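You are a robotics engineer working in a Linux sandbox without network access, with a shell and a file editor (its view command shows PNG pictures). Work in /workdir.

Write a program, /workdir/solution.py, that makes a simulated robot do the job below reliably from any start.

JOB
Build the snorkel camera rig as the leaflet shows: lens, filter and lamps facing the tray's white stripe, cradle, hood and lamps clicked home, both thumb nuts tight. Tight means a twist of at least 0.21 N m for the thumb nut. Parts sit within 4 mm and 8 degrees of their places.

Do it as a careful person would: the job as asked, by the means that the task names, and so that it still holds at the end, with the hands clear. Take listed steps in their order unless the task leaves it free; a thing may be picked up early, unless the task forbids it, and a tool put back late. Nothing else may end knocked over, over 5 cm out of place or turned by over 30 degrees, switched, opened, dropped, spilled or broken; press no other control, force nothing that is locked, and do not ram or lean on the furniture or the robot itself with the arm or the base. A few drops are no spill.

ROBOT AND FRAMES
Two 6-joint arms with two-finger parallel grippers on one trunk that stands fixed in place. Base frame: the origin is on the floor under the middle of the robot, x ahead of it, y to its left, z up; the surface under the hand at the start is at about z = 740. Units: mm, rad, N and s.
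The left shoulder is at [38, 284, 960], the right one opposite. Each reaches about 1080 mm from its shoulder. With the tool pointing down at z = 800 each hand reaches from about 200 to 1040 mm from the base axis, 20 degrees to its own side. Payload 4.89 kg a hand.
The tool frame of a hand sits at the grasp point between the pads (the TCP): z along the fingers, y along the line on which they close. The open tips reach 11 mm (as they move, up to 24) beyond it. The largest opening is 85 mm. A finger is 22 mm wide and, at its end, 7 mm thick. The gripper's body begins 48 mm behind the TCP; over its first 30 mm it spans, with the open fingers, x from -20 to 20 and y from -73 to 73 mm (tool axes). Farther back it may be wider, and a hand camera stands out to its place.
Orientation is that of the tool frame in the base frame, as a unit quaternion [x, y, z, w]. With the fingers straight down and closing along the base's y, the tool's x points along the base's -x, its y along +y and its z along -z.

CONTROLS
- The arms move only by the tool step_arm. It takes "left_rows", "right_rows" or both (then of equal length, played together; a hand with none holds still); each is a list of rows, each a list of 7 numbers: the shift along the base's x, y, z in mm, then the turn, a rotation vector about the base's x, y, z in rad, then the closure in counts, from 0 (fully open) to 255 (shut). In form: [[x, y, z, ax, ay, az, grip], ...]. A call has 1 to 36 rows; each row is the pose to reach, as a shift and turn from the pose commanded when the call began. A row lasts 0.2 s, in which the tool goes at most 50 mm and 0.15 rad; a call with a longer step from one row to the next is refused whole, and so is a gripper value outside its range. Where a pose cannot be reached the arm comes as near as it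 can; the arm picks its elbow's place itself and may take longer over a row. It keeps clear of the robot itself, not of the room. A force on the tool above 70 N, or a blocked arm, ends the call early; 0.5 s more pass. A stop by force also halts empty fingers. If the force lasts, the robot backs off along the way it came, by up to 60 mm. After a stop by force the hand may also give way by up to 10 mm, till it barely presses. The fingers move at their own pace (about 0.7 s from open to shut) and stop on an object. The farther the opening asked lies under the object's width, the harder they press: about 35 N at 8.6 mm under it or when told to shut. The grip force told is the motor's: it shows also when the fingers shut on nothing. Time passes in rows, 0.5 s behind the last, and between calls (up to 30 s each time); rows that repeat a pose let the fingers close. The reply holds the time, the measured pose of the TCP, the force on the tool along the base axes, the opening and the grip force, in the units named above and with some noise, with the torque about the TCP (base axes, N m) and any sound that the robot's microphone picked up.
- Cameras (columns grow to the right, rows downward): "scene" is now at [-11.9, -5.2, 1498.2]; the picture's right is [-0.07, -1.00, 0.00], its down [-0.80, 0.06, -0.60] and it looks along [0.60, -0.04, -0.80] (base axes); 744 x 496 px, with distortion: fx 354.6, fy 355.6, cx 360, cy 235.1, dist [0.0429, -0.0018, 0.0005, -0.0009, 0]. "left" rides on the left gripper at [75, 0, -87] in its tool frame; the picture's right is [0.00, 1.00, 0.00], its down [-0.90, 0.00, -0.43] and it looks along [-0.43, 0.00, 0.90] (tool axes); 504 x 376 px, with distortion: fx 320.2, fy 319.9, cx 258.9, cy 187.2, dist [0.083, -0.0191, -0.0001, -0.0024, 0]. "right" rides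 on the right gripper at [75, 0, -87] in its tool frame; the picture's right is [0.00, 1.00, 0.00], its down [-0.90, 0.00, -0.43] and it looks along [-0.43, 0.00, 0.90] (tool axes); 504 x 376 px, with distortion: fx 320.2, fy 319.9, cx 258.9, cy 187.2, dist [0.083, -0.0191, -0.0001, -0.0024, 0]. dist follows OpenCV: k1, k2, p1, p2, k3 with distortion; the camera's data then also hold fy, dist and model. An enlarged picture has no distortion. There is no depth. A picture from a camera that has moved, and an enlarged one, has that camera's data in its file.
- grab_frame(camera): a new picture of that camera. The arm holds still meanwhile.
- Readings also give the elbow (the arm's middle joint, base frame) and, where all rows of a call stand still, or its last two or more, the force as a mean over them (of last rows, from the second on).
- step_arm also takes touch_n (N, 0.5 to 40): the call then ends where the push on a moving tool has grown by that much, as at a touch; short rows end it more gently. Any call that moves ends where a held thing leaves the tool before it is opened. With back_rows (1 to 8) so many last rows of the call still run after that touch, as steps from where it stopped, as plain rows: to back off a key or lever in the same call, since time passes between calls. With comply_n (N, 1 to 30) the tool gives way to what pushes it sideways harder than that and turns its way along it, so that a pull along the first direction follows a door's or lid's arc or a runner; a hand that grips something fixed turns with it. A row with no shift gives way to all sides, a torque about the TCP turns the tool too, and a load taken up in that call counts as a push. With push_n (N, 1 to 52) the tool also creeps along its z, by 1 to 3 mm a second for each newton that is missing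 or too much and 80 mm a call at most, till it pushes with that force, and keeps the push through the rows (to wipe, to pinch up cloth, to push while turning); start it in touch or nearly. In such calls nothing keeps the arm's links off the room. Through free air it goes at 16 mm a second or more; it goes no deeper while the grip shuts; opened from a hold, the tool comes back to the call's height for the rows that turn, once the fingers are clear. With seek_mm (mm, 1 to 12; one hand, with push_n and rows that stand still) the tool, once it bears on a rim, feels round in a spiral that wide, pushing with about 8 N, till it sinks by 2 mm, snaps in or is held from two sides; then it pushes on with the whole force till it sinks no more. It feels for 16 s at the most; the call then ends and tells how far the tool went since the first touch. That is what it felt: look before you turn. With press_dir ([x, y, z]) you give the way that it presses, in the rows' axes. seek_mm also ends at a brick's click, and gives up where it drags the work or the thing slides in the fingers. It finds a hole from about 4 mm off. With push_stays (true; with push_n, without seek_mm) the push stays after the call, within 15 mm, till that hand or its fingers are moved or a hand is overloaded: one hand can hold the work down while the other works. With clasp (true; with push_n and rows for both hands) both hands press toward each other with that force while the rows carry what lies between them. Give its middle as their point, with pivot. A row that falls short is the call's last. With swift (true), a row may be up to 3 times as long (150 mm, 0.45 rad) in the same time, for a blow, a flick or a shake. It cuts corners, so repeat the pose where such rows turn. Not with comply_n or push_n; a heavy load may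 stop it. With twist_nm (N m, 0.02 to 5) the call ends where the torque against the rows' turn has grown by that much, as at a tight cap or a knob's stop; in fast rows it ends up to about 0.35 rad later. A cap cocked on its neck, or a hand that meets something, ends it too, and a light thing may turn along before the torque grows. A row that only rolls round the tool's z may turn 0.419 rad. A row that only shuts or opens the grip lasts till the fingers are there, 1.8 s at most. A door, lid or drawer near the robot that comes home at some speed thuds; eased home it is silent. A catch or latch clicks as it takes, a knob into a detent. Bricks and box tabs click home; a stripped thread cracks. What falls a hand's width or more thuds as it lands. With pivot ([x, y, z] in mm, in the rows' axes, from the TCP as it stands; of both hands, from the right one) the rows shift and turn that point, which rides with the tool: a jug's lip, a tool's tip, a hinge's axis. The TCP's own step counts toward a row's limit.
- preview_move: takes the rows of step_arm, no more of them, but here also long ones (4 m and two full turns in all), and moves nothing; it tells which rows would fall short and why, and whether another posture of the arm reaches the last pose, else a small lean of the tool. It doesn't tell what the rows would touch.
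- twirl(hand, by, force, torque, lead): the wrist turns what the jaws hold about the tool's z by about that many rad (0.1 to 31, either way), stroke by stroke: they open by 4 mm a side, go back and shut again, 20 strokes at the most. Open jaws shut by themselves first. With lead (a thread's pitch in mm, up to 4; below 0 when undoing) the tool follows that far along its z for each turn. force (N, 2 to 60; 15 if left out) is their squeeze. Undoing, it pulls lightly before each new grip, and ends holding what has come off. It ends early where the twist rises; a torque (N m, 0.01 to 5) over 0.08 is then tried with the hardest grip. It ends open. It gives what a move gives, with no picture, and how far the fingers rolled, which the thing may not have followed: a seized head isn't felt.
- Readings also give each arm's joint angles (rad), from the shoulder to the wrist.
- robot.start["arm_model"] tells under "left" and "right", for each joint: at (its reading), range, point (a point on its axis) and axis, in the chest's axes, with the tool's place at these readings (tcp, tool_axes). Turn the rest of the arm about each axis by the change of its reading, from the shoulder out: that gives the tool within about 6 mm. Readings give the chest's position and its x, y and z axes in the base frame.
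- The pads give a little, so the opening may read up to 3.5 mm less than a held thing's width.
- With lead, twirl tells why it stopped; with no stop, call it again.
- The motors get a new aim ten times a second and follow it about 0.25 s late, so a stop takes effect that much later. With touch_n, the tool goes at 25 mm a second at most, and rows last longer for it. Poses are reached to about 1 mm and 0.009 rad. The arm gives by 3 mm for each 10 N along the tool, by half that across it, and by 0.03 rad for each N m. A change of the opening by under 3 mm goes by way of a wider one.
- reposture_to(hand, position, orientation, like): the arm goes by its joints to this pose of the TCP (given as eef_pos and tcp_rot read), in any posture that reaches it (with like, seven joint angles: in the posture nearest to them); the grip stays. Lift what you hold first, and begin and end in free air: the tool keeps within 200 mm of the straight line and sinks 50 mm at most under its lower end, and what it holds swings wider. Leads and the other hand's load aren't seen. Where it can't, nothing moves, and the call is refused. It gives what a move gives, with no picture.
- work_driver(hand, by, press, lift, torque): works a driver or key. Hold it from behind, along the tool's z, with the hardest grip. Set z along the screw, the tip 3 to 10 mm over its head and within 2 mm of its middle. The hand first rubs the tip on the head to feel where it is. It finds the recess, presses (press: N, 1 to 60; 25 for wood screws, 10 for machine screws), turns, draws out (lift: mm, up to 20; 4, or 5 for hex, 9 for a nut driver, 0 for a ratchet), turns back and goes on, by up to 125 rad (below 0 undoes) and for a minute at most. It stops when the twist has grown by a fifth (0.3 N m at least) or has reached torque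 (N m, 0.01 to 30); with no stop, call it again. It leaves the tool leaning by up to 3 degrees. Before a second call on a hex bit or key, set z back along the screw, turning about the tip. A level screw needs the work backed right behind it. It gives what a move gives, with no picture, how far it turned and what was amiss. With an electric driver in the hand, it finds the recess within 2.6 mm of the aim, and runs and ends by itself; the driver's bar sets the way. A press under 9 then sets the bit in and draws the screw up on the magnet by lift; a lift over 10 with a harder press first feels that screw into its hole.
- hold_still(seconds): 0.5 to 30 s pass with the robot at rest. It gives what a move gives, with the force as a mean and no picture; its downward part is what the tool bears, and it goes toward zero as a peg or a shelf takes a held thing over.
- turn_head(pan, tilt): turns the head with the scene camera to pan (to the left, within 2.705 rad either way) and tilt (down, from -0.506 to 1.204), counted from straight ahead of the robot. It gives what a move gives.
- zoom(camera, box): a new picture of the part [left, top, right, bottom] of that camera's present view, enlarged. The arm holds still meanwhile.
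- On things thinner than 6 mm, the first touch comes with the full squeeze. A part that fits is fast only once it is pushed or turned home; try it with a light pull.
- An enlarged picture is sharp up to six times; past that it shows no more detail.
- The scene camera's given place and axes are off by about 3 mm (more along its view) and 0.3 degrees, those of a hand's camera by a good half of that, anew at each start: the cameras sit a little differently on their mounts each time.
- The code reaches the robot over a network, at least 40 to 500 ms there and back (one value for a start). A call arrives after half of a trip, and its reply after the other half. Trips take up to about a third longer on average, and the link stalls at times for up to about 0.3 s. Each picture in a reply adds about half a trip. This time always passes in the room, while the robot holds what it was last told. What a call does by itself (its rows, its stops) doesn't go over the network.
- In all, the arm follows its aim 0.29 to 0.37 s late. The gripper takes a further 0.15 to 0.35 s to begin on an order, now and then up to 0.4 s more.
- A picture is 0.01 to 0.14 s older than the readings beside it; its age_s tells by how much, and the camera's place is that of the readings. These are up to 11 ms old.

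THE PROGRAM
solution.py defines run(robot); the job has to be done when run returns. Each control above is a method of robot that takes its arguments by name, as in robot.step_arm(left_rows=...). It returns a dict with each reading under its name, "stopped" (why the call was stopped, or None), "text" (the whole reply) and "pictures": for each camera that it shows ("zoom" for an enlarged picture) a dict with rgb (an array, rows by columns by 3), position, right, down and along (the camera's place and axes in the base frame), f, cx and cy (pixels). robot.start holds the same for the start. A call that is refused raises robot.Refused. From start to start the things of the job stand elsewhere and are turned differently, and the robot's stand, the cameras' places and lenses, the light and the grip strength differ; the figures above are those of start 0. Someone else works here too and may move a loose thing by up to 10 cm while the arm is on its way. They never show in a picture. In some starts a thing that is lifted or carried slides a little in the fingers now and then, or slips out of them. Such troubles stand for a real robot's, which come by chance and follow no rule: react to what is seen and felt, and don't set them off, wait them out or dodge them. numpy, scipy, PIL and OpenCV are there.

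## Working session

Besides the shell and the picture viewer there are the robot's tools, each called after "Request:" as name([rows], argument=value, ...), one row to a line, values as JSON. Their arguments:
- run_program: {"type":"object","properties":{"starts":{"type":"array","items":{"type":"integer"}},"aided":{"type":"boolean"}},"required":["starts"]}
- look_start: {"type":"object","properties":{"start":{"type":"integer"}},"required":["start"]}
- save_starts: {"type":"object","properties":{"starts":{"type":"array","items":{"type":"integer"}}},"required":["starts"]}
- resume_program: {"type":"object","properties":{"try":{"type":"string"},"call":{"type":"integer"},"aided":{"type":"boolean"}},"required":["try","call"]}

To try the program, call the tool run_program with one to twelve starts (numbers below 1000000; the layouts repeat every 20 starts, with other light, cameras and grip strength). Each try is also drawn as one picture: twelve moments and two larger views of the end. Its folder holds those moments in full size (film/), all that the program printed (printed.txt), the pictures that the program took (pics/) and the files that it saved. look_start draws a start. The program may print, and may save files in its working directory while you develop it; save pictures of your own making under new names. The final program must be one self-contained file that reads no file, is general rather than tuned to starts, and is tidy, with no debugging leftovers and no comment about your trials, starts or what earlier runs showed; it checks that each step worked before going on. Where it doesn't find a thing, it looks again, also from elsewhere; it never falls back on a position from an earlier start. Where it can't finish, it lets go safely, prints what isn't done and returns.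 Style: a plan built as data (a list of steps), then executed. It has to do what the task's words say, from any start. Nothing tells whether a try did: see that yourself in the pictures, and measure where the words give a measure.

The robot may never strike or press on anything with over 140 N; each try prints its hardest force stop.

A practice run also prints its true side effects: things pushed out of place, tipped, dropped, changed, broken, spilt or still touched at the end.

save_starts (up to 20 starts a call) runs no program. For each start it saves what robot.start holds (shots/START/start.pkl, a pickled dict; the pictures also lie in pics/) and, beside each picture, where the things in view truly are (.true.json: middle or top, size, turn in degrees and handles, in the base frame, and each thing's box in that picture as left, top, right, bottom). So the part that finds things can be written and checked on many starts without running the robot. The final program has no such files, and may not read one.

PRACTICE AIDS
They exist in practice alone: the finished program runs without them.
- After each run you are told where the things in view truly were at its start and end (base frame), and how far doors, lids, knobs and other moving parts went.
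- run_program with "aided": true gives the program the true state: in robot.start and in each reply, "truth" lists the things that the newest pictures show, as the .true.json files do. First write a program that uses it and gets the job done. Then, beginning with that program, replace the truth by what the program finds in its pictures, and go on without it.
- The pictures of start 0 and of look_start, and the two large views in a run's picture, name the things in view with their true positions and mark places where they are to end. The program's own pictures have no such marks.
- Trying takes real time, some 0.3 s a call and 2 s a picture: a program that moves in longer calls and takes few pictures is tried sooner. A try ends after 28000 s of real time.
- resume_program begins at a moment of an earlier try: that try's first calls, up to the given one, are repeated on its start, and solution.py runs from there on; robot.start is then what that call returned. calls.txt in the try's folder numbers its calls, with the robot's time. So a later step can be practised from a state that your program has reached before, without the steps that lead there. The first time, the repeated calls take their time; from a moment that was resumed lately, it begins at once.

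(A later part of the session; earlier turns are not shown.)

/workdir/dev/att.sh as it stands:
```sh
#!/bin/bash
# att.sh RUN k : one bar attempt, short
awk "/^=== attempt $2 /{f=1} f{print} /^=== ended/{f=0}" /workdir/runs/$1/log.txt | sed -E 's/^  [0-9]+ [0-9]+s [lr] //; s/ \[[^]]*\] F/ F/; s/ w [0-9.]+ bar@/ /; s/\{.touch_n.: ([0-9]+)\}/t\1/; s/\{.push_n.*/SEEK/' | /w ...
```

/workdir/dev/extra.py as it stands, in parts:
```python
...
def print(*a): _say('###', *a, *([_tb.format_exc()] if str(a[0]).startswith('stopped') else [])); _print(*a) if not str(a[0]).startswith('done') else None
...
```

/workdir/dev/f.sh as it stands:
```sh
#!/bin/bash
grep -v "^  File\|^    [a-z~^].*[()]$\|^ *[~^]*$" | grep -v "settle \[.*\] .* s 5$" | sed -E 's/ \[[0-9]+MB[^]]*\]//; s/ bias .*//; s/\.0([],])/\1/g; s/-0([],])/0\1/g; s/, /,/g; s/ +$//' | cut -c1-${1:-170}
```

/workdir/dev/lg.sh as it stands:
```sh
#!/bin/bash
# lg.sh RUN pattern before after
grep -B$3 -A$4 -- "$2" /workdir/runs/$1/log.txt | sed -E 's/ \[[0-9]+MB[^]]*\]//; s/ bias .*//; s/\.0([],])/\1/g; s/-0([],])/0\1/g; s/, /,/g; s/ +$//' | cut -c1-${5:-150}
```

Request:
run_program(starts=[204,113,116,111], aided=true)

```text
start 204: the program ran to its end; ended at 1306 s after 573 calls; force stops 0; side effects: none; picture: runs/039_start204/film.png
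truly, at the start (base frame, mm): camera tray middle [719.0, 60.0, 822.0], turned -90.0 degrees; snorkel camera middle [977.0, 338.0, 761.0], turned -91.0 degrees; anti-fog insert middle [903.0, 365.0, 766.0], turned -84.0 degrees; dive filter middle [865.0, 362.0, 775.0], turned -84.0 degrees; bridge bar middle [828.0, -22.0, 745.0], turned -85.0 degrees; trim weight middle [703.0, -147.0, 746.0], turned 121.0 degrees; hand grip middle [894.0, 77.0, 776.0], turned 91.0 degrees; foam float middle [616.0, -24.0, 754.0], turned 74.0 degrees; trim weight middle [806.0, -327.0, 746.0], turned 72.0 degrees; hand grip middle [569.0, -129.0, 776.0], turned -64.0 degrees; foam float middle [676.0, -282.0, 754.0], turned 138.0 degrees; housing cradle middle [758.0, 316.0, 752.0], turned -103.0 degrees; housing hood middle [655.0, 460.0, 771.0], turned -156.0 degrees; thumb nut middle [878.0, -372.0, 747.0], turned 106.0 degrees; dive lamp middle [652.0, -365.0, 761.0], turned 175.0 degrees; thumb nut middle [596.0, -214.0, 747.0], turned -154.0 degrees
truly, at the end (base frame, mm): camera tray middle [719.0, 60.0, 822.0], turned -90.0 degrees; snorkel camera middle [720.0, 67.0, 785.0], turned -90.0 degrees; anti-fog insert middle [720.0, 28.0, 784.0], turned -90.0 degrees; dive filter middle [693.0, 66.0, 799.0], turned -89.0 degrees; bridge bar middle [720.0, 59.0, 843.0], turned -90.0 degrees; trim weight middle [720.0, 177.0, 760.0], turned 131.0 degrees; hand grip middle [720.0, -58.0, 802.0], turned 137.0 degrees; foam float middle [616.0, -24.0, 754.0], turned 74.0 degrees; trim weight middle [720.0, -58.0, 760.0], turned 26.0 degrees; hand grip middle [720.0, 177.0, 802.0], turned -29.0 degrees; foam float middle [676.0, -282.0, 754.0], turned 138.0 degrees; housing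 cradle middle [719.0, 60.0, 766.0], turned -90.0 degrees; housing hood middle [716.0, 60.0, 795.0], turned -90.0 degrees; thumb nut middle [878.0, -372.0, 747.0], turned 106.0 degrees; dive lamp middle [652.0, -365.0, 761.0], turned 175.0 degrees; thumb nut middle [596.0, -214.0, 747.0], turned -154.0 degrees

start 113: the program ran to its end; ended at 974 s after 465 calls; force stops 0; side effects: none; picture: runs/039_start113/film.png
truly, at the start (base frame, mm): camera tray middle [669.0, 10.0, 822.0], turned -90.0 degrees; snorkel camera middle [449.0, 235.0, 761.0], turned 152.0 degrees; anti-fog insert middle [818.0, 282.0, 766.0], turned -101.0 degrees; dive filter middle [781.0, 289.0, 775.0], turned -101.0 degrees; bridge bar middle [819.0, 41.0, 745.0], turned 92.0 degrees; trim weight middle [440.0, -154.0, 746.0], turned 19.0 degrees; hand grip middle [649.0, -202.0, 776.0], turned 154.0 degrees; foam float middle [730.0, -204.0, 754.0], turned 142.0 degrees; trim weight middle [826.0, -238.0, 746.0], turned -35.0 degrees; hand grip middle [702.0, -393.0, 776.0], turned -141.0 degrees; foam float middle [529.0, -30.0, 754.0], turned -177.0 degrees; housing cradle middle [809.0, 407.0, 752.0], turned 170.0 degrees; housing hood middle [606.0, 242.0, 771.0], turned -151.0 degrees; thumb nut middle [816.0, -152.0, 747.0], turned 46.0 degrees; dive lamp middle [965.0, -327.0, 761.0], turned 68.0 degrees; thumb nut middle [529.0, -247.0, 747.0], turned 67.0 degrees
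truly, at the end (base frame, mm): camera tray middle [670.0, 10.0, 822.0], turned -90.0 degrees; snorkel camera middle [671.0, 17.0, 785.0], turned -90.0 degrees; anti-fog insert middle [671.0, -21.0, 784.0], turned -90.0 degrees; dive filter middle [644.0, 17.0, 799.0], turned -90.0 degrees; bridge bar middle [670.0, 10.0, 843.0], turned 90.0 degrees; trim weight middle [670.0, 129.0, 760.0], turned 94.0 degrees; hand grip middle [670.0, -108.0, 802.0], turned 168.0 degrees; foam float middle [730.0, -204.0, 754.0], turned 142.0 degrees; trim weight middle [670.0, -108.0, 760.0], turned -37.0 degrees; hand grip middle [670.0, 128.0, 802.0], turned -99.0 degrees; foam float middle [529.0, -30.0, 754.0], turned -177.0 degrees; housing cradle middle [670.0, 10.0, 766.0], turned -90.0 degrees; housing hood middle [666.0, 11.0, 795.0], turned -90.0 degrees; thumb nut middle [816.0, -152.0, 747.0], turned 46.0 degrees; dive lamp middle [965.0, -327.0, 761.0], turned 68.0 degrees; thumb nut middle [529.0, -247.0, 747.0], turned 67.0 degrees

start 116: the program ran to its end; ended at 1046 s after 511 calls; force stops 0; side effects: none; picture: runs/039_start116/film.png
truly, at the start (base frame, mm): camera tray middle [669.0, -90.0, 822.0], turned -90.0 degrees; snorkel camera middle [757.0, 153.0, 761.0], turned 169.0 degrees; anti-fog insert middle [783.0, 231.0, 766.0], turned -91.0 degrees; dive filter middle [744.0, 232.0, 775.0], turned -91.0 degrees; bridge bar middle [743.0, -80.0, 745.0], turned -91.0 degrees; trim weight middle [564.0, -67.0, 746.0], turned 142.0 degrees; hand grip middle [778.0, -378.0, 776.0], turned -58.0 degrees; foam float middle [437.0, -356.0, 754.0], turned 117.0 degrees; trim weight middle [818.0, -475.0, 746.0], turned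 32.0 degrees; hand grip middle [704.0, -324.0, 776.0], turned 132.0 degrees; foam float middle [660.0, -436.0, 754.0], turned 73.0 degrees; housing cradle middle [616.0, 159.0, 752.0], turned -65.0 degrees; housing hood middle [506.0, 273.0, 771.0], turned 5.0 degrees; thumb nut middle [515.0, -376.0, 747.0], turned -61.0 degrees; dive lamp middle [717.0, -563.0, 761.0], turned 144.0 degrees; thumb nut middle [540.0, -269.0, 747.0], turned 47.0 degrees
truly, at the end (base frame, mm): camera tray middle [670.0, -88.0, 822.0], turned -89.0 degrees; snorkel camera middle [671.0, -81.0, 785.0], turned -90.0 degrees; anti-fog insert middle [671.0, -121.0, 784.0], turned -89.0 degrees; dive filter middle [644.0, -82.0, 799.0], turned -89.0 degrees; bridge bar middle [671.0, -89.0, 843.0], turned -89.0 degrees; trim weight middle [669.0, 30.0, 760.0], turned 81.0 degrees; hand grip middle [671.0, -206.0, 802.0], turned -25.0 degrees; foam float middle [437.0, -356.0, 754.0], turned 117.0 degrees; trim weight middle [672.0, -206.0, 760.0], turned 18.0 degrees; hand grip middle [669.0, 30.0, 802.0], turned 169.0 degrees; foam float middle [660.0, -436.0, 754.0], turned 73.0 degrees; housing cradle middle [670.0, -88.0, 766.0], turned -90.0 degrees; housing hood middle [667.0, -88.0, 795.0], turned -90.0 degrees; thumb nut middle [515.0, -376.0, 747.0], turned -61.0 degrees; dive lamp middle [717.0, -563.0, 761.0], turned 144.0 degrees; thumb nut middle [540.0, -269.0, 747.0], turned 47.0 degrees

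start 111: the program ran to its end; ended at 1451 s after 673 calls; force stops 0; side effects: none; picture: runs/039_start111/film.png
truly, at the start (base frame, mm): camera tray middle [579.0, -53.0, 822.0], turned -76.0 degrees; snorkel camera middle [735.0, 77.0, 761.0], turned 76.0 degrees; anti-fog insert middle [735.0, 239.0, 766.0], turned -65.0 degrees; dive filter middle [700.0, 223.0, 775.0], turned -65.0 degrees; bridge bar middle [823.0, -138.0, 745.0], turned 83.0 degrees; trim weight middle [567.0, -305.0, 746.0], turned -38.0 degrees; hand grip middle [904.0, -279.0, 776.0], turned -60.0 degrees; foam float middle [788.0, -366.0, 754.0], turned -70.0 degrees; trim weight middle [717.0, -192.0, 746.0], turned -47.0 degrees; hand grip middle [756.0, -7.0, 776.0], turned 177.0 degrees; foam float middle [545.0, -418.0, 754.0], turned 168.0 degrees; housing cradle middle [541.0, 380.0, 752.0], turned 117.0 degrees; housing hood middle [538.0, 172.0, 771.0], turned -103.0 degrees; thumb nut middle [684.0, -471.0, 747.0], turned -40.0 degrees; dive lamp middle [761.0, -506.0, 761.0], turned 42.0 degrees; thumb nut middle [691.0, -317.0, 747.0], turned -109.0 degrees
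truly, at the end (base frame, mm): camera tray middle [578.0, -53.0, 822.0], turned -76.0 degrees; snorkel camera middle [576.0, -47.0, 785.0], turned -76.0 degrees; anti-fog insert middle [586.0, -84.0, 784.0], turned -76.0 degrees; dive filter middle [551.0, -54.0, 799.0], turned -75.0 degrees; bridge bar middle [578.0, -53.0, 843.0], turned -76.0 degrees; trim weight middle [549.0, 61.0, 760.0], turned 24.0 degrees; hand grip middle [549.0, 61.0, 802.0], turned -40.0 degrees; foam float middle [788.0, -366.0, 754.0], turned -70.0 degrees; trim weight middle [608.0, -167.0, 760.0], turned -78.0 degrees; hand grip middle [607.0, -167.0, 802.0], turned 176.0 degrees; foam float middle [545.0, -418.0, 754.0], turned 168.0 degrees; housing cradle middle [578.0, -53.0, 766.0], turned -76.0 degrees; housing hood middle [574.0, -54.0, 795.0], turned -76.0 degrees; thumb nut middle [684.0, -471.0, 747.0], turned -40.0 degrees; dive lamp middle [761.0, -506.0, 761.0], turned 42.0 degrees; thumb nut middle [691.0, -317.0, 747.0], turned -109.0 degrees
```

```bash
cd /workdir && cat > dev/bars2.py <<'EOF'
import re,glob,sys
for f in sorted(glob.glob('runs/%s*/log.txt'%sys.argv[1])):
    out=f.split('/')[1][9:]+':'; T=''
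    for l in open(f):
        if l.startswith('=== attempt'): v=int(l.split()[2])%3; T=''
        elif l.startswith('=== T'): T=eval(l[6:])
        elif l.startswith('=== ended'):
            z=float(l.split()[2]); out+=' %s%.0f'%('ABC'[v],z)+(str([int(100*t) for t in T]).replace(' ','') if z>104 or max(map(abs,T),default=0)>0.16 else '')
        elif l.startswith('### bar') and 'again' not in l: out+=' CAUGHT' if 'caught' in l else ' #'+l[9:40].strip()
        elif l.startswith('> resume'): out+=' res'
    print(out)
EOF
python dev/bars2.py 039
```

```text
111: A98 B99 C100 A99 B99 C156[39,25,40] A98 B98 C97 A98 B98 C100[-7,2,-2,23,-11,-31] A97 CAUGHT res
113: A136[11,-1,4,14] B97 C101 A98 B102 #the bar is no longer in the lef res
116: A116[0,4,1,8] B98 C156[-5,19,26] A99 CAUGHT res
204: A99 B100 C100 A99 B99 C99 A99 B99 C99 A99 B99 CAUGHT res
```

```bash
cd /workdir && for a in "113 0" "116 0" "116 2" "111 5" "204 1" "113 4"; do set -- $a; dev/att.sh 039_start$1 $2; done; for s in 111 116 204; do dev/lg.sh 039_start$s "is caught" 11 0 | sed -E 's/^  [0-9]+ [0-9]+s [lr] //; s/ \[[^]]*\] F/ F/; s/ w [0-9.]+ bar@/ /' | head -8 | tr '\n' '|'; echo; done
```

```text
=== attempt 0 [0.5,-0.59,1.06]|n2 F [1,0,-2] Ty -0.09 [-0.12,0.87,193]|n3 F [0,0,-2] Ty -0.09 [-0.12,0.77,193]|n8 F [0,0,-2] Ty -0.09 [-1.93,0.95,166.79]|n36 F [-1,-3,-1] Ty -0.01 [0.01,-0.41,158.96]|n3 F [1,-4,-3] Ty 0.02 [0.03,-0.4,159.02]|n3 F [-1,-3,-2] Ty -0.11 [0.08,0.39,155.5] t5|n3 F [-1,-3,-2] Ty -0.10 [0.05,0.49,155.54]|n5 F [0,-5,-1] Ty 0.07 [0.04,0.5,139.53]|n36 F [-1,0,0] Ty 0.13 [0.17,0.64,135.49]|n36 F [-2,-2,8] Ty -0.06 [0.04,0.65,135.53]|n3 F [0,-2,8] Ty -0.05 [0.04,0.65,135.53]|n6 F [0,0,1] Ty 0.01 [0.04,0.75,135.53] t5 TOUCH|n3 F [0,0,0] Ty 0.05 [0.04,0.75,135.53]|=== T [0.11,-0.01,0.04,0.14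]|n2 F [-4,-1,0] Ty -0.02 [0.11,0.69,135.46]|n11 F [-3,-2,0] Ty -0.06 [0.04,0.73,135.53] t5 TOUCH|n11 F [0,0,0] Ty -0.06 [0.01,0.78,135.46] t5 TOUCH|=== ended 135.5|


=== attempt 5 [0.7,0.51,1.13]|n2 F [0,0,-3] Ty -0.09 [1.14,1.91,190.58]|n3 F [-1,-1,-2] Ty -0.08 [1.14,1.91,190.58]|n7 F [1,0,-1] Ty -0.13 [2.4,1.59,167.98]|n18 F [-2,-1,0] Ty 0.24 [0.42,2.72,164.89]|n3 F [-4,0,0] Ty 0.32 [0.42,2.66,164.99]|n18 F [0,-1,-1] Ty 0.25 [0.55,4.33,158.32]|n3 F [0,-1,0] Ty 0.18 [0.46,4.36,158.22]|n3 F [0,0,0] Ty 0.33 [0.86,2.71,155.9] t5|n3 F [0,0,1] Ty 0.32 [0.86,2.71,156]|=== T [0.39,0.25,0.4]|=== ended 156.0|
=== attempt 1 [0.38,0.53,0.16]|n2 F [0,0,-2] Ty -0.09 [-0.95,0,190.94]|n3 F [1,0,-2] Ty -0.12 [-0.95,0,190.94]|n7 F [0,0,-3] Ty -0.08 [-0.48,-0.76,168.89]|n36 F [-1,0,-2] Ty -0.06 [-0.61,-0.5,159.14]|n3 F [0,0,-2] Ty -0.09 [-0.61,-0.5,159.04]|n3 F [1,0,-2] Ty -0.11 [-0.84,-0.09,154.55] t5|n3 F [0,0,-2] Ty -0.09 [-0.84,0.01,154.75]|n5 F [0,0,-3] Ty -0.09 [-0.41,-0.44,140.02]|n36 F [0,3,-1] Ty -0.01 [0.22,-0.27,134.89]|n36 F [1,0,-2] Ty -0.11 [0.12,0.44,131.49]|n3 F [1,0,-2] Ty -0.05 [-0.05,0.96,131.85]|n4 F [0,0,-2] Ty -0.11 [-0.24,0.57,126.96] t5|n3 F [0,0,-1] Ty -0.07 [-0.14,0.57,127.06]|=== T [0.03,0.03,0.07,0.05]|n2 F [0,0,-2] Ty -0.11 [-0.35,0.43,127.05]|n9 F [0,-1,1] Ty -0.06 [-0.14,0.23,99.88] t5 TOUCH|=== ended 99.9|
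=== attempt 4 [-0.22,-0.41,-1.02]|n2 F [0,1,-2] Ty -0.10 [-0.25,0.36,192.28]|n3 F [0,0,-2] Ty -0.11 [-0.25,0.36,192.28]|n8 F [0,0,-2] Ty -0.09 [0.37,1.4,167.35]|n36 F [-2,-1,-2] Ty -0.02 [-0.54,0.24,159.45]|n3 F [-4,0,-2] Ty -0.02 [-0.54,0.34,159.45]|n4 F [-4,0,0] Ty -0.06 [0.31,0.48,155.02] t5|n3 F [-4,0,-2] Ty -0.07 [0.31,0.48,154.92]|n5 F [-5,0,0] Ty -0.08 [-0.04,0.66,140.75]|n36 F [-6,6,4] Ty -0.22 [0.03,0.83,135.28]|n36 F [-4,2,-2] Ty -0.23 [0.07,0.4,129.89]|n3 F [-4,2,-2] Ty -0.15 [0.07,0.4,129.89]|n2 F [-5,0,0] Ty -0.08 [0.23,0.97,128.02] t5|n3 F [-5,1,0] Ty -0.04 [0.19,0.61,127.75]|=== T [0.09,0.04,-0.04,0.07]|n2 F [-5,1,-2] Ty -0.10 [0.19,0.71,127.75]|n10 F [-3,1,-3] Ty -0.12 [-0.14,0.49,103.25] t5 TOUCH|n5 F [-3,1,-3] Ty -0.06 [-0.02,0.32,102.12] t5 TOUCH|=== ended 102.1|
> tug|n36 F [0,-2,0] Ty -0.08 [0.42,-1.08,132.19] {'touch_n': 6} TOUCH|n3 F [2,-3,-2] Ty 0.02 [0.31,-1.06,132.11]|n33 F [-1,0,-1] Ty 0.01 [0.06,-1.22,132.7] {'touch_n': 6} TOUCH|n3 F [0,1,-1] Ty 0.04 [0.06,-1.22,132.6]|n33 F [0,0,-3] Ty 0.04 [0.06,-1.22,132.8] {'touch_n': 6} TOUCH|n3 F [-1,1,-2] Ty 0.01 [0.06,-1.22,132.8]|n18 F [0,1,-1] Ty 0.09 [-0.78,-0.19,98.34]|
n3 F [-3,-3,-2] Ty -0.01 [-0.05,0.96,126.95]|n35 F [0,0,-2] Ty -0.31 [0.5,1.59,134.57] {'touch_n': 6} TOUCH|n3 F [-2,-2,-3] Ty 0.03 [0.32,1.06,133.39]|n32 F [-2,-2,-1] Ty -0.04 [-0.16,1.59,135.44] {'touch_n': 6} TOUCH|n3 F [-1,-3,-2] Ty -0.05 [-0.21,1.43,134.32]|n32 F [-1,1,0] Ty -0.03 [-0.34,0.87,136.21] {'touch_n': 6} TOUCH|n3 F [-3,-2,1] Ty -0.01 [-0.3,0.9,136.08]|n20 F [-5,3,1] Ty 0.31 [-0.16,1.86,99.39]|
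> tug|n36 F [-3,0,-1] Ty -0.00 [-0.32,1.77,140.08] {'touch_n': 6} TOUCH|n3 F [-4,1,0] Ty 0.01 [-0.28,2.03,140.15]|n29 F [-4,0,-2] Ty -0.07 [-0.32,1.83,140.48] {'touch_n': 6} TOUCH|n3 F [-3,1,-2] Ty -0.02 [-0.62,2.63,140.48]|n29 F [-2,0,-2] Ty -0.02 [-0.62,2.93,140.68] {'touch_n': 6} TOUCH|n3 F [-4,0,-2] Ty -0.00 [-0.62,2.93,140.68]|n22 F [-7,3,3] Ty 0.14 [0.22,2.29,100.48]|
```

```bash
cd /workdir && wc -l src/*.py && cat src/70_work.py
```

```text
   254 src/10_geometry.py
    68 src/20_parts.py
    38 src/21_gripper.py
    37 src/22_arm.py
   194 src/30_fit.py
   207 src/31_paint.py
   234 src/40_world.py
    94 src/41_grasps.py
   186 src/50_hand.py
   328 src/60_sight.py
   297 src/70_work.py
   205 src/75_build.py
    35 src/80_plan.py
  2177 total
# ----------------------------------------------------------------------------
# Handling the parts
# ----------------------------------------------------------------------------

RUN_UP = 8.0    # how far behind a part the fingers come down to push it


@dataclass
class Choice:
    effort: float
    hand: Hand = None
    grasp: Grasp = None
    place: np.ndarray = None    # the part's pose, of those that are the same to it, that the grasp refers to


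def least(choices):
    return min(choices, key=lambda choice: choice.effort, default=Choice(np.inf))


def direct(picks, puts):
    """The best of the picks whose hand and grasp also serve for putting the part down."""
    return least(replace(picks[key], effort=picks[key].effort + puts[key].effort) for key in picks if key in puts)


class Handler:
    """Picks parts up, carries them and sets them down."""

    def __init__(self, robot):
        self.link, self.world = Link(robot), World()
        self.hands = [Hand(self.link, self.world, side) for side in SIDES]
        self.sight = Sight(self.link, self.world, self.hands)
        self.attempts = Counter()   # how often each hand and grasp were used in vain

    def reaches(self, part, place, rise=0.0, seating=False):
        """For each hand and grasp, the handiest way to work at the part when it has this pose."""
        choices = {}
        for hand in self.hands:
            space = Space(hand.side, self.world, part)
            for grasp in GRASPS[part.kind]:
                if grasp.seats or not seating:
                    openings = (grasp.parting, grasp.width) if seating else (grasp.opening,)
                    effort, turned = handiest(space, part.kind, [place], inverse(grasp.tool), rise, openings)
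                    if effort < np.inf:
                        choices[hand, grasp] = Choice(effort + grasp.cost + max(self.attempts[hand, grasp] - 1, 0), hand, grasp, turned)
        return choices

    def approach(self, hand, part, goal):
        if hand.move(goal, 10, touch_n=7) and hand.place[2, 3] > goal[2, 3] + 3:
            raise Trouble(f"the fingers met something on their way down to the {part.kind}")

    def pick(self, part, choice):
        """Closes a hand on a part."""
        hand, grasp = choice.hand, choice.grasp
        self.attempts[hand, grasp] += 1
        load = (part.shape, inverse(grasp.tool))
        part.put(choice.place, part.carrier)
        space = Space(hand.side, self.world, part)
        goal = part.place @ grasp.tool
        roomy = [opening for opening in grasp.opening + np.array([4, 10]) if opening <= 85 and space.room(goal, opening) > 3]
        hand.opening = max(roomy, default=grasp.opening)
        above = space.hover(goal, 0, grasp.opening, load)
        self.sight.make_way(hand)
        hand.travel(self.sight.outlook(hand, part.carrier or part, above))
        self.sight.locate_part(hand, part)
        goal = part.place @ grasp.tool
        if (norm(part.place[:3, 3] - choice.place[:3, 3]) > 20
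                or Space(hand.side, self.world, part).effort(goal, 0, [grasp.opening], load) == np.inf):
            raise Trouble(f"the {part.kind} has moved")

        depth = part.shape.top(part.place) - self.world.level - space.height(goal, hand.opening)
        near = shifted(goal, (depth + 8) * way_out(goal))
        hand.travel(shifted(near, (above[2, 3] - near[2, 3]) * Z))
        self.approach(hand, part, near)
        self.sight.confirm(hand, part.carrier or part)
        goal = part.place @ grasp.tool
        self.approach(hand, part, goal)
        hand.follow([goal])
        hand.grip(0)
        if not grasp.narrowest < hand.width < grasp.opening - 3:
            hand.grip(max(hand.width + 8, grasp.parting))
            raise Trouble(f"the fingers did not close on the {part.kind}")
        # The pads centre the part between them and square it up.
        off = inverse(hand.place) @ goal
        part.put(hand.place @ pose(off[:3, 3] * (1, 0, 1), turn_between(np.eye(4), off) * Y) @ load[1], hand)
        hand.grasp = grasp

    def lift(self, hand):
        """Lifts the held part clear of the things that it is on; lets go of it if they hold it fast."""
        part = hand.held
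        if hand.space.gap(part.shape, part.place) < 3:
            hand.straighten()
            if hand.tug(hand.headway(9)):
                self.let_go(hand, part.place)
                part.upset = True
                part.question()
                hand.rise(30)
                raise Trouble(f"the {part.kind} is caught")
        hand.rise()

    def bring(self, hand, places, rise):
        """Carries the held part to a hover over the handiest of these poses; gives that pose, and whether the hold showed."""
        part = hand.held
        hand.rise()
        for _ in range(3):
            held, space = part.local, hand.space
            effort, place = handiest(space, part.kind, places, held, rise, [hand.grasp.parting])
            if effort == np.inf:
                raise Trouble(f"the {hand.side} hand can't put the {part.kind} there")
            hand.travel(space.hover(place @ inverse(held), rise, *hand.bulk))
            shown = self.sight.measure_hold(hand)
            if distance_moved(part.shape, held, part.local) < 5:
                break
        return place, shown

    def lower(self, hand, place, rims):
        """Lowers the held part towards a pose until it bears on something other than a rim."""
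        part, goal, seat = hand.held, place @ inverse(hand.held.local), place[2, 3]
        rims = [self.world.level + rim for rim in rims]
        hand.go(shifted(goal, (hand.place[2, 3] - goal[2, 3]) * Z))
        ends = [rim + above for rim in rims for above in (7, 3)] + [seat - 4]
        self.link.snapped, checked = False, np.inf
        while True:
            heights = [part.place[2, 3]]
            end = max([end for end in ends if end < heights[0] - 2.5], default=seat - 4)
            while heights[-1] > end:
                slow = any(-8 < heights[-1] - rim < 7 for rim in rims + [seat])
                heights.append(max(heights[-1] - (2 if slow else 5), end))
            poses = [shifted(goal, (height - seat) * Z) for height in heights[1:]]
            if not hand.follow(poses, touch_n=5) and end > seat and part.place[2, 3] < heights[0] - 1:
                continue
            height = part.place[2, 3]
            caught = [rim for rim in rims if abs(rim - height) < 2.3]
            stalled, checked = height > checked - 2, height
            if self.link.snapped or height < seat + 1.5 or (stalled and not caught):
                return
            if caught and (stalled or part.kind in ROUND):  # a second touch would tilt a ring in the fingers
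                rims.remove(caught[0])
                hand.press(6, seek_mm=2.5)
                if not seat + 1.5 < part.place[2, 3] < caught[0] - 2.3:
                    return
            goal = shifted(goal, (part.place - place)[:3, 3] * (1, 1, 0))

    def thread(self, hand, place, rims):
        """The same for the bar: at each rim its far end goes first, and is wiggled until the torque shows that it is over."""
        bar, hole, rims = hand.held, pose(POST_X * X), self.world.level + np.array(rims)
        from_hole = inverse(bar.local @ hole)

        def tool(near, far):
            return shifted(place, (near - place[2, 3]) * Z) @ hole @ pose(turn=(far - near) / (2 * POST_X) * Y) @ from_hole

        def lever():
            return hand.feel()[1] @ place[:3, 1]

        def far_end_over(rim):
            hand.go(tool(rim + 5, rim + 5), 4)
            hand.move(tool(rim + 5, rim - 6), 0.7)
            for swing in (0.006, 0.01, 0.014, 0.02):
                if lever() < unborne:
                    return True
                phases = np.arange(1, 25) * np.pi / 12
                hand.follow([bar.place @ hole @ pose(np.sin(phase) * X, swing * np.sin(3 * phase) * Z) @ from_hole for phase in phases])
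            return lever() < unborne

        def near_end_over(rim):
            for _ in range(2):
                hand.move(tool(rim - 5, rim - 6), 1.5, touch_n=5)
                if rim == rims[-1] and abs((bar.place @ hole)[2, 3] - rim) < 2.3:
                    hand.press(6, seek_mm=2.5)
                if (bar.place @ hole)[2, 3] < rim - 2.3:
                    return True
            return False

        hand.go(tool(bar.place[2, 3], bar.place[2, 3]))
        unborne = lever() + 0.14
        if all(far_end_over(rim) and near_end_over(rim) for rim in rims):
            self.lower(hand, shifted(place, (bar.place - place)[:3, 3] * (1, 1, 0)), [])

    def let_go(self, hand, place, carrier=None):
        part = hand.held
        part.put(place, carrier)
        part.doubt, part.upset = 0 if carrier else Thing.doubt, not carrier and place[2, 2] < 0.99
        hand.grip(hand.grasp.parting)

    def set_down(self, hand, places, carrier=None):
        """Sets the held part down in one of these poses, on the table or in the stand."""
        place, _ = self.bring(hand, places, 0)
        self.lower(hand, place, [carrier.shape.high[2]] if carrier else [])
        self.let_go(hand, place, carrier)
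        hand.rise(30)

    def put_away(self, hand):
        """Sets the held part down as near to upright as its hold allows."""
        part, stand = hand.held, self.world.stand
        self.lift(hand)
        if part.kind == "filter" and self.sight.face(hand, stand.place[:3, 3], 220, Posture(hand.side, hand.place).swing):
            with suppress(Trouble):
                self.sight.locate(hand, stand)
        for places, carrier in self.world.rests(part, self.world.level + hand.space.height(hand.place, *hand.bulk)):
            if handiest(hand.space, part.kind, places, part.local, 0, [hand.grasp.parting])[0] < np.inf:
                self.set_down(hand, places, carrier)
                part.question()
                return
        raise Trouble(f"there is no place for the {part.kind}")

    def relay(self, part, picks, seatings):
        """Moves a part to where it can be picked up for its seat; tells whether there is such a place."""
        options, (places, carrier) = [], next(self.world.rests(part))
        for place in places:
            there = self.reaches(part, place)
            pick = direct(picks, there)
            options.append((pick.effort + direct(there, seatings).effort, pick, place))
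        effort, pick, place = min(options, key=lambda option: option[0], default=(np.inf, None, None))
        if effort < np.inf:
            self.pick(part, pick)
            self.set_down(pick.hand, [place], carrier)
        return effort < np.inf

    def makeshift_picks(self, part, place):
        """The ways to pick up a part that lies anyhow, the best first."""
        picks, grasps = [], makeshift_grasps(part.kind, place)
        for hand in self.hands:
            space = Space(hand.side, self.world, part)
            for grasp in grasps:
                effort = space.effort(place @ grasp.tool, 0, [grasp.opening], (part.shape, inverse(grasp.tool)))
                if effort < np.inf:
                    picks.append(Choice(effort + grasp.cost, hand, grasp, place))
        return sorted(picks, key=lambda pick: pick.effort)

    def salvage(self, part):
        """Picks a part up as it lies and sets it down in the open, as near to upright as can be; tells whether it could."""
        picks = self.makeshift_picks(part, part.place)
        spaces = {hand: Space(hand.side, self.world, part) for hand in self.hands}
        # After attempts in vain, chance has a say, so that the same one is not made over and over.
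        chance = np.random.default_rng(self.attempts[part]).random(len(picks)) * self.attempts[part] / 2
        for places, _ in self.world.rests(part):
            options = []
            for pick, luck in zip(picks, chance):
                grasp = pick.grasp
                effort, _ = handiest(spaces[pick.hand], part.kind, places, inverse(grasp.tool), 0, [grasp.parting, grasp.width])
                if effort < np.inf:
                    options.append(replace(pick, effort=pick.effort + effort + luck))
                if len(options) == 8:
                    break
            if options:
                self.attempts[part] += 1
                self.pick(part, least(options))
                self.put_away(least(options).hand)
                return True
        return False

    def pushers(self, part, way):
        """Poses of shut fingers just behind a part that is to be pushed this way, low enough not to tip it."""
        shape, place, fingers = part.shape, part.place, jaws(0)
        middle, bottom, top = apply(place, shape.middle), shape.bottom(place), shape.top(place)
        behind = ((middle - apply(place, shape.corners)) @ way).max()
        heights = [height for height in (2.5, 17, 21) if height < min(top - bottom - 4, behind + 3)] or [1.0]
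        for height, turn, tilt in itertools.product(heights, ALL_ROUND[::6], (0, 0.35, -0.35, 0.65)):
            T = tool_pose((0, 0, 0), np.arctan2(way[1], way[0]) + turn, tilt)
            T = shifted(T, middle - apply(T, fingertip(0) * Z))
            T = shifted(T, (bottom + height - fingers.bottom(T)) * Z)
            points = apply(T, fingers.points)
            ahead = (points - middle) @ way
            if ahead[points[:, 2] < top + 3].max() < ahead[points[:, 2] < bottom + behind + 12].max(initial=-np.inf) + 1:
                yield shifted(T, -(ahead[points[:, 2] < top + 3].max() + behind + RUN_UP) * way)

    def shove(self, part):
        """Pushes a part along one of its axes to where it can be picked up; tells whether it could."""
        shape, place, options = part.shape, part.place, []
        spaces = {hand: Space(hand.side, self.world, part) for hand in self.hands}
        gap = partial(spaces[self.hands[0]].gap, shape)
        for axis in np.vstack([place[:3, :3].T, -place[:3, :3].T]):
            way = unit(axis * (1, 1, 0))
            starts = [(spaces[hand].effort(T, 0, [0], None) + 3 * (1 + T[2, 2]), hand, T)
                      for T in (self.pushers(part, way) if abs(axis[2]) < 0.5 else []) for hand in self.hands]
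            for distance in range(20, 201, 20):
                there = shifted(place, distance * way)
                starts = [(effort, hand, T) for effort, hand, T in starts
                          if effort < np.inf and spaces[hand].room(shifted(T, (distance + RUN_UP) * way), 0) > 0.3]
                if not starts or gap(there) < min(gap(place), 3) - 1.5 or self.world.inland(apply(there, shape.corners)).min() < 10:
                    break
                there_effort = least(self.makeshift_picks(part, there)).effort + distance / 150
                options += [(effort + there_effort, hand, T, distance, way) for effort, hand, T in starts]
                if there_effort < 2.5:
                    break
        effort, hand, start, distance, way = min(options, key=lambda option: option[0], default=[np.inf] * 5)
        if effort < np.inf:
            part.question()
            self.sight.make_way(hand)
            hand.grip(0)
            hand.travel(hand.space.hover(start, 0, 0))
            self.approach(hand, part, start)
            hand.move(shifted(start, (distance + RUN_UP) * way), 5, touch_n=12)
            part.put(shifted(place, max((hand.place - start)[:3, 3] @ way - RUN_UP, 0) * way))
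            part.question()
            hand.go(shifted(hand.place, -RUN_UP * way))
            hand.rise()
        return effort < np.inf
```

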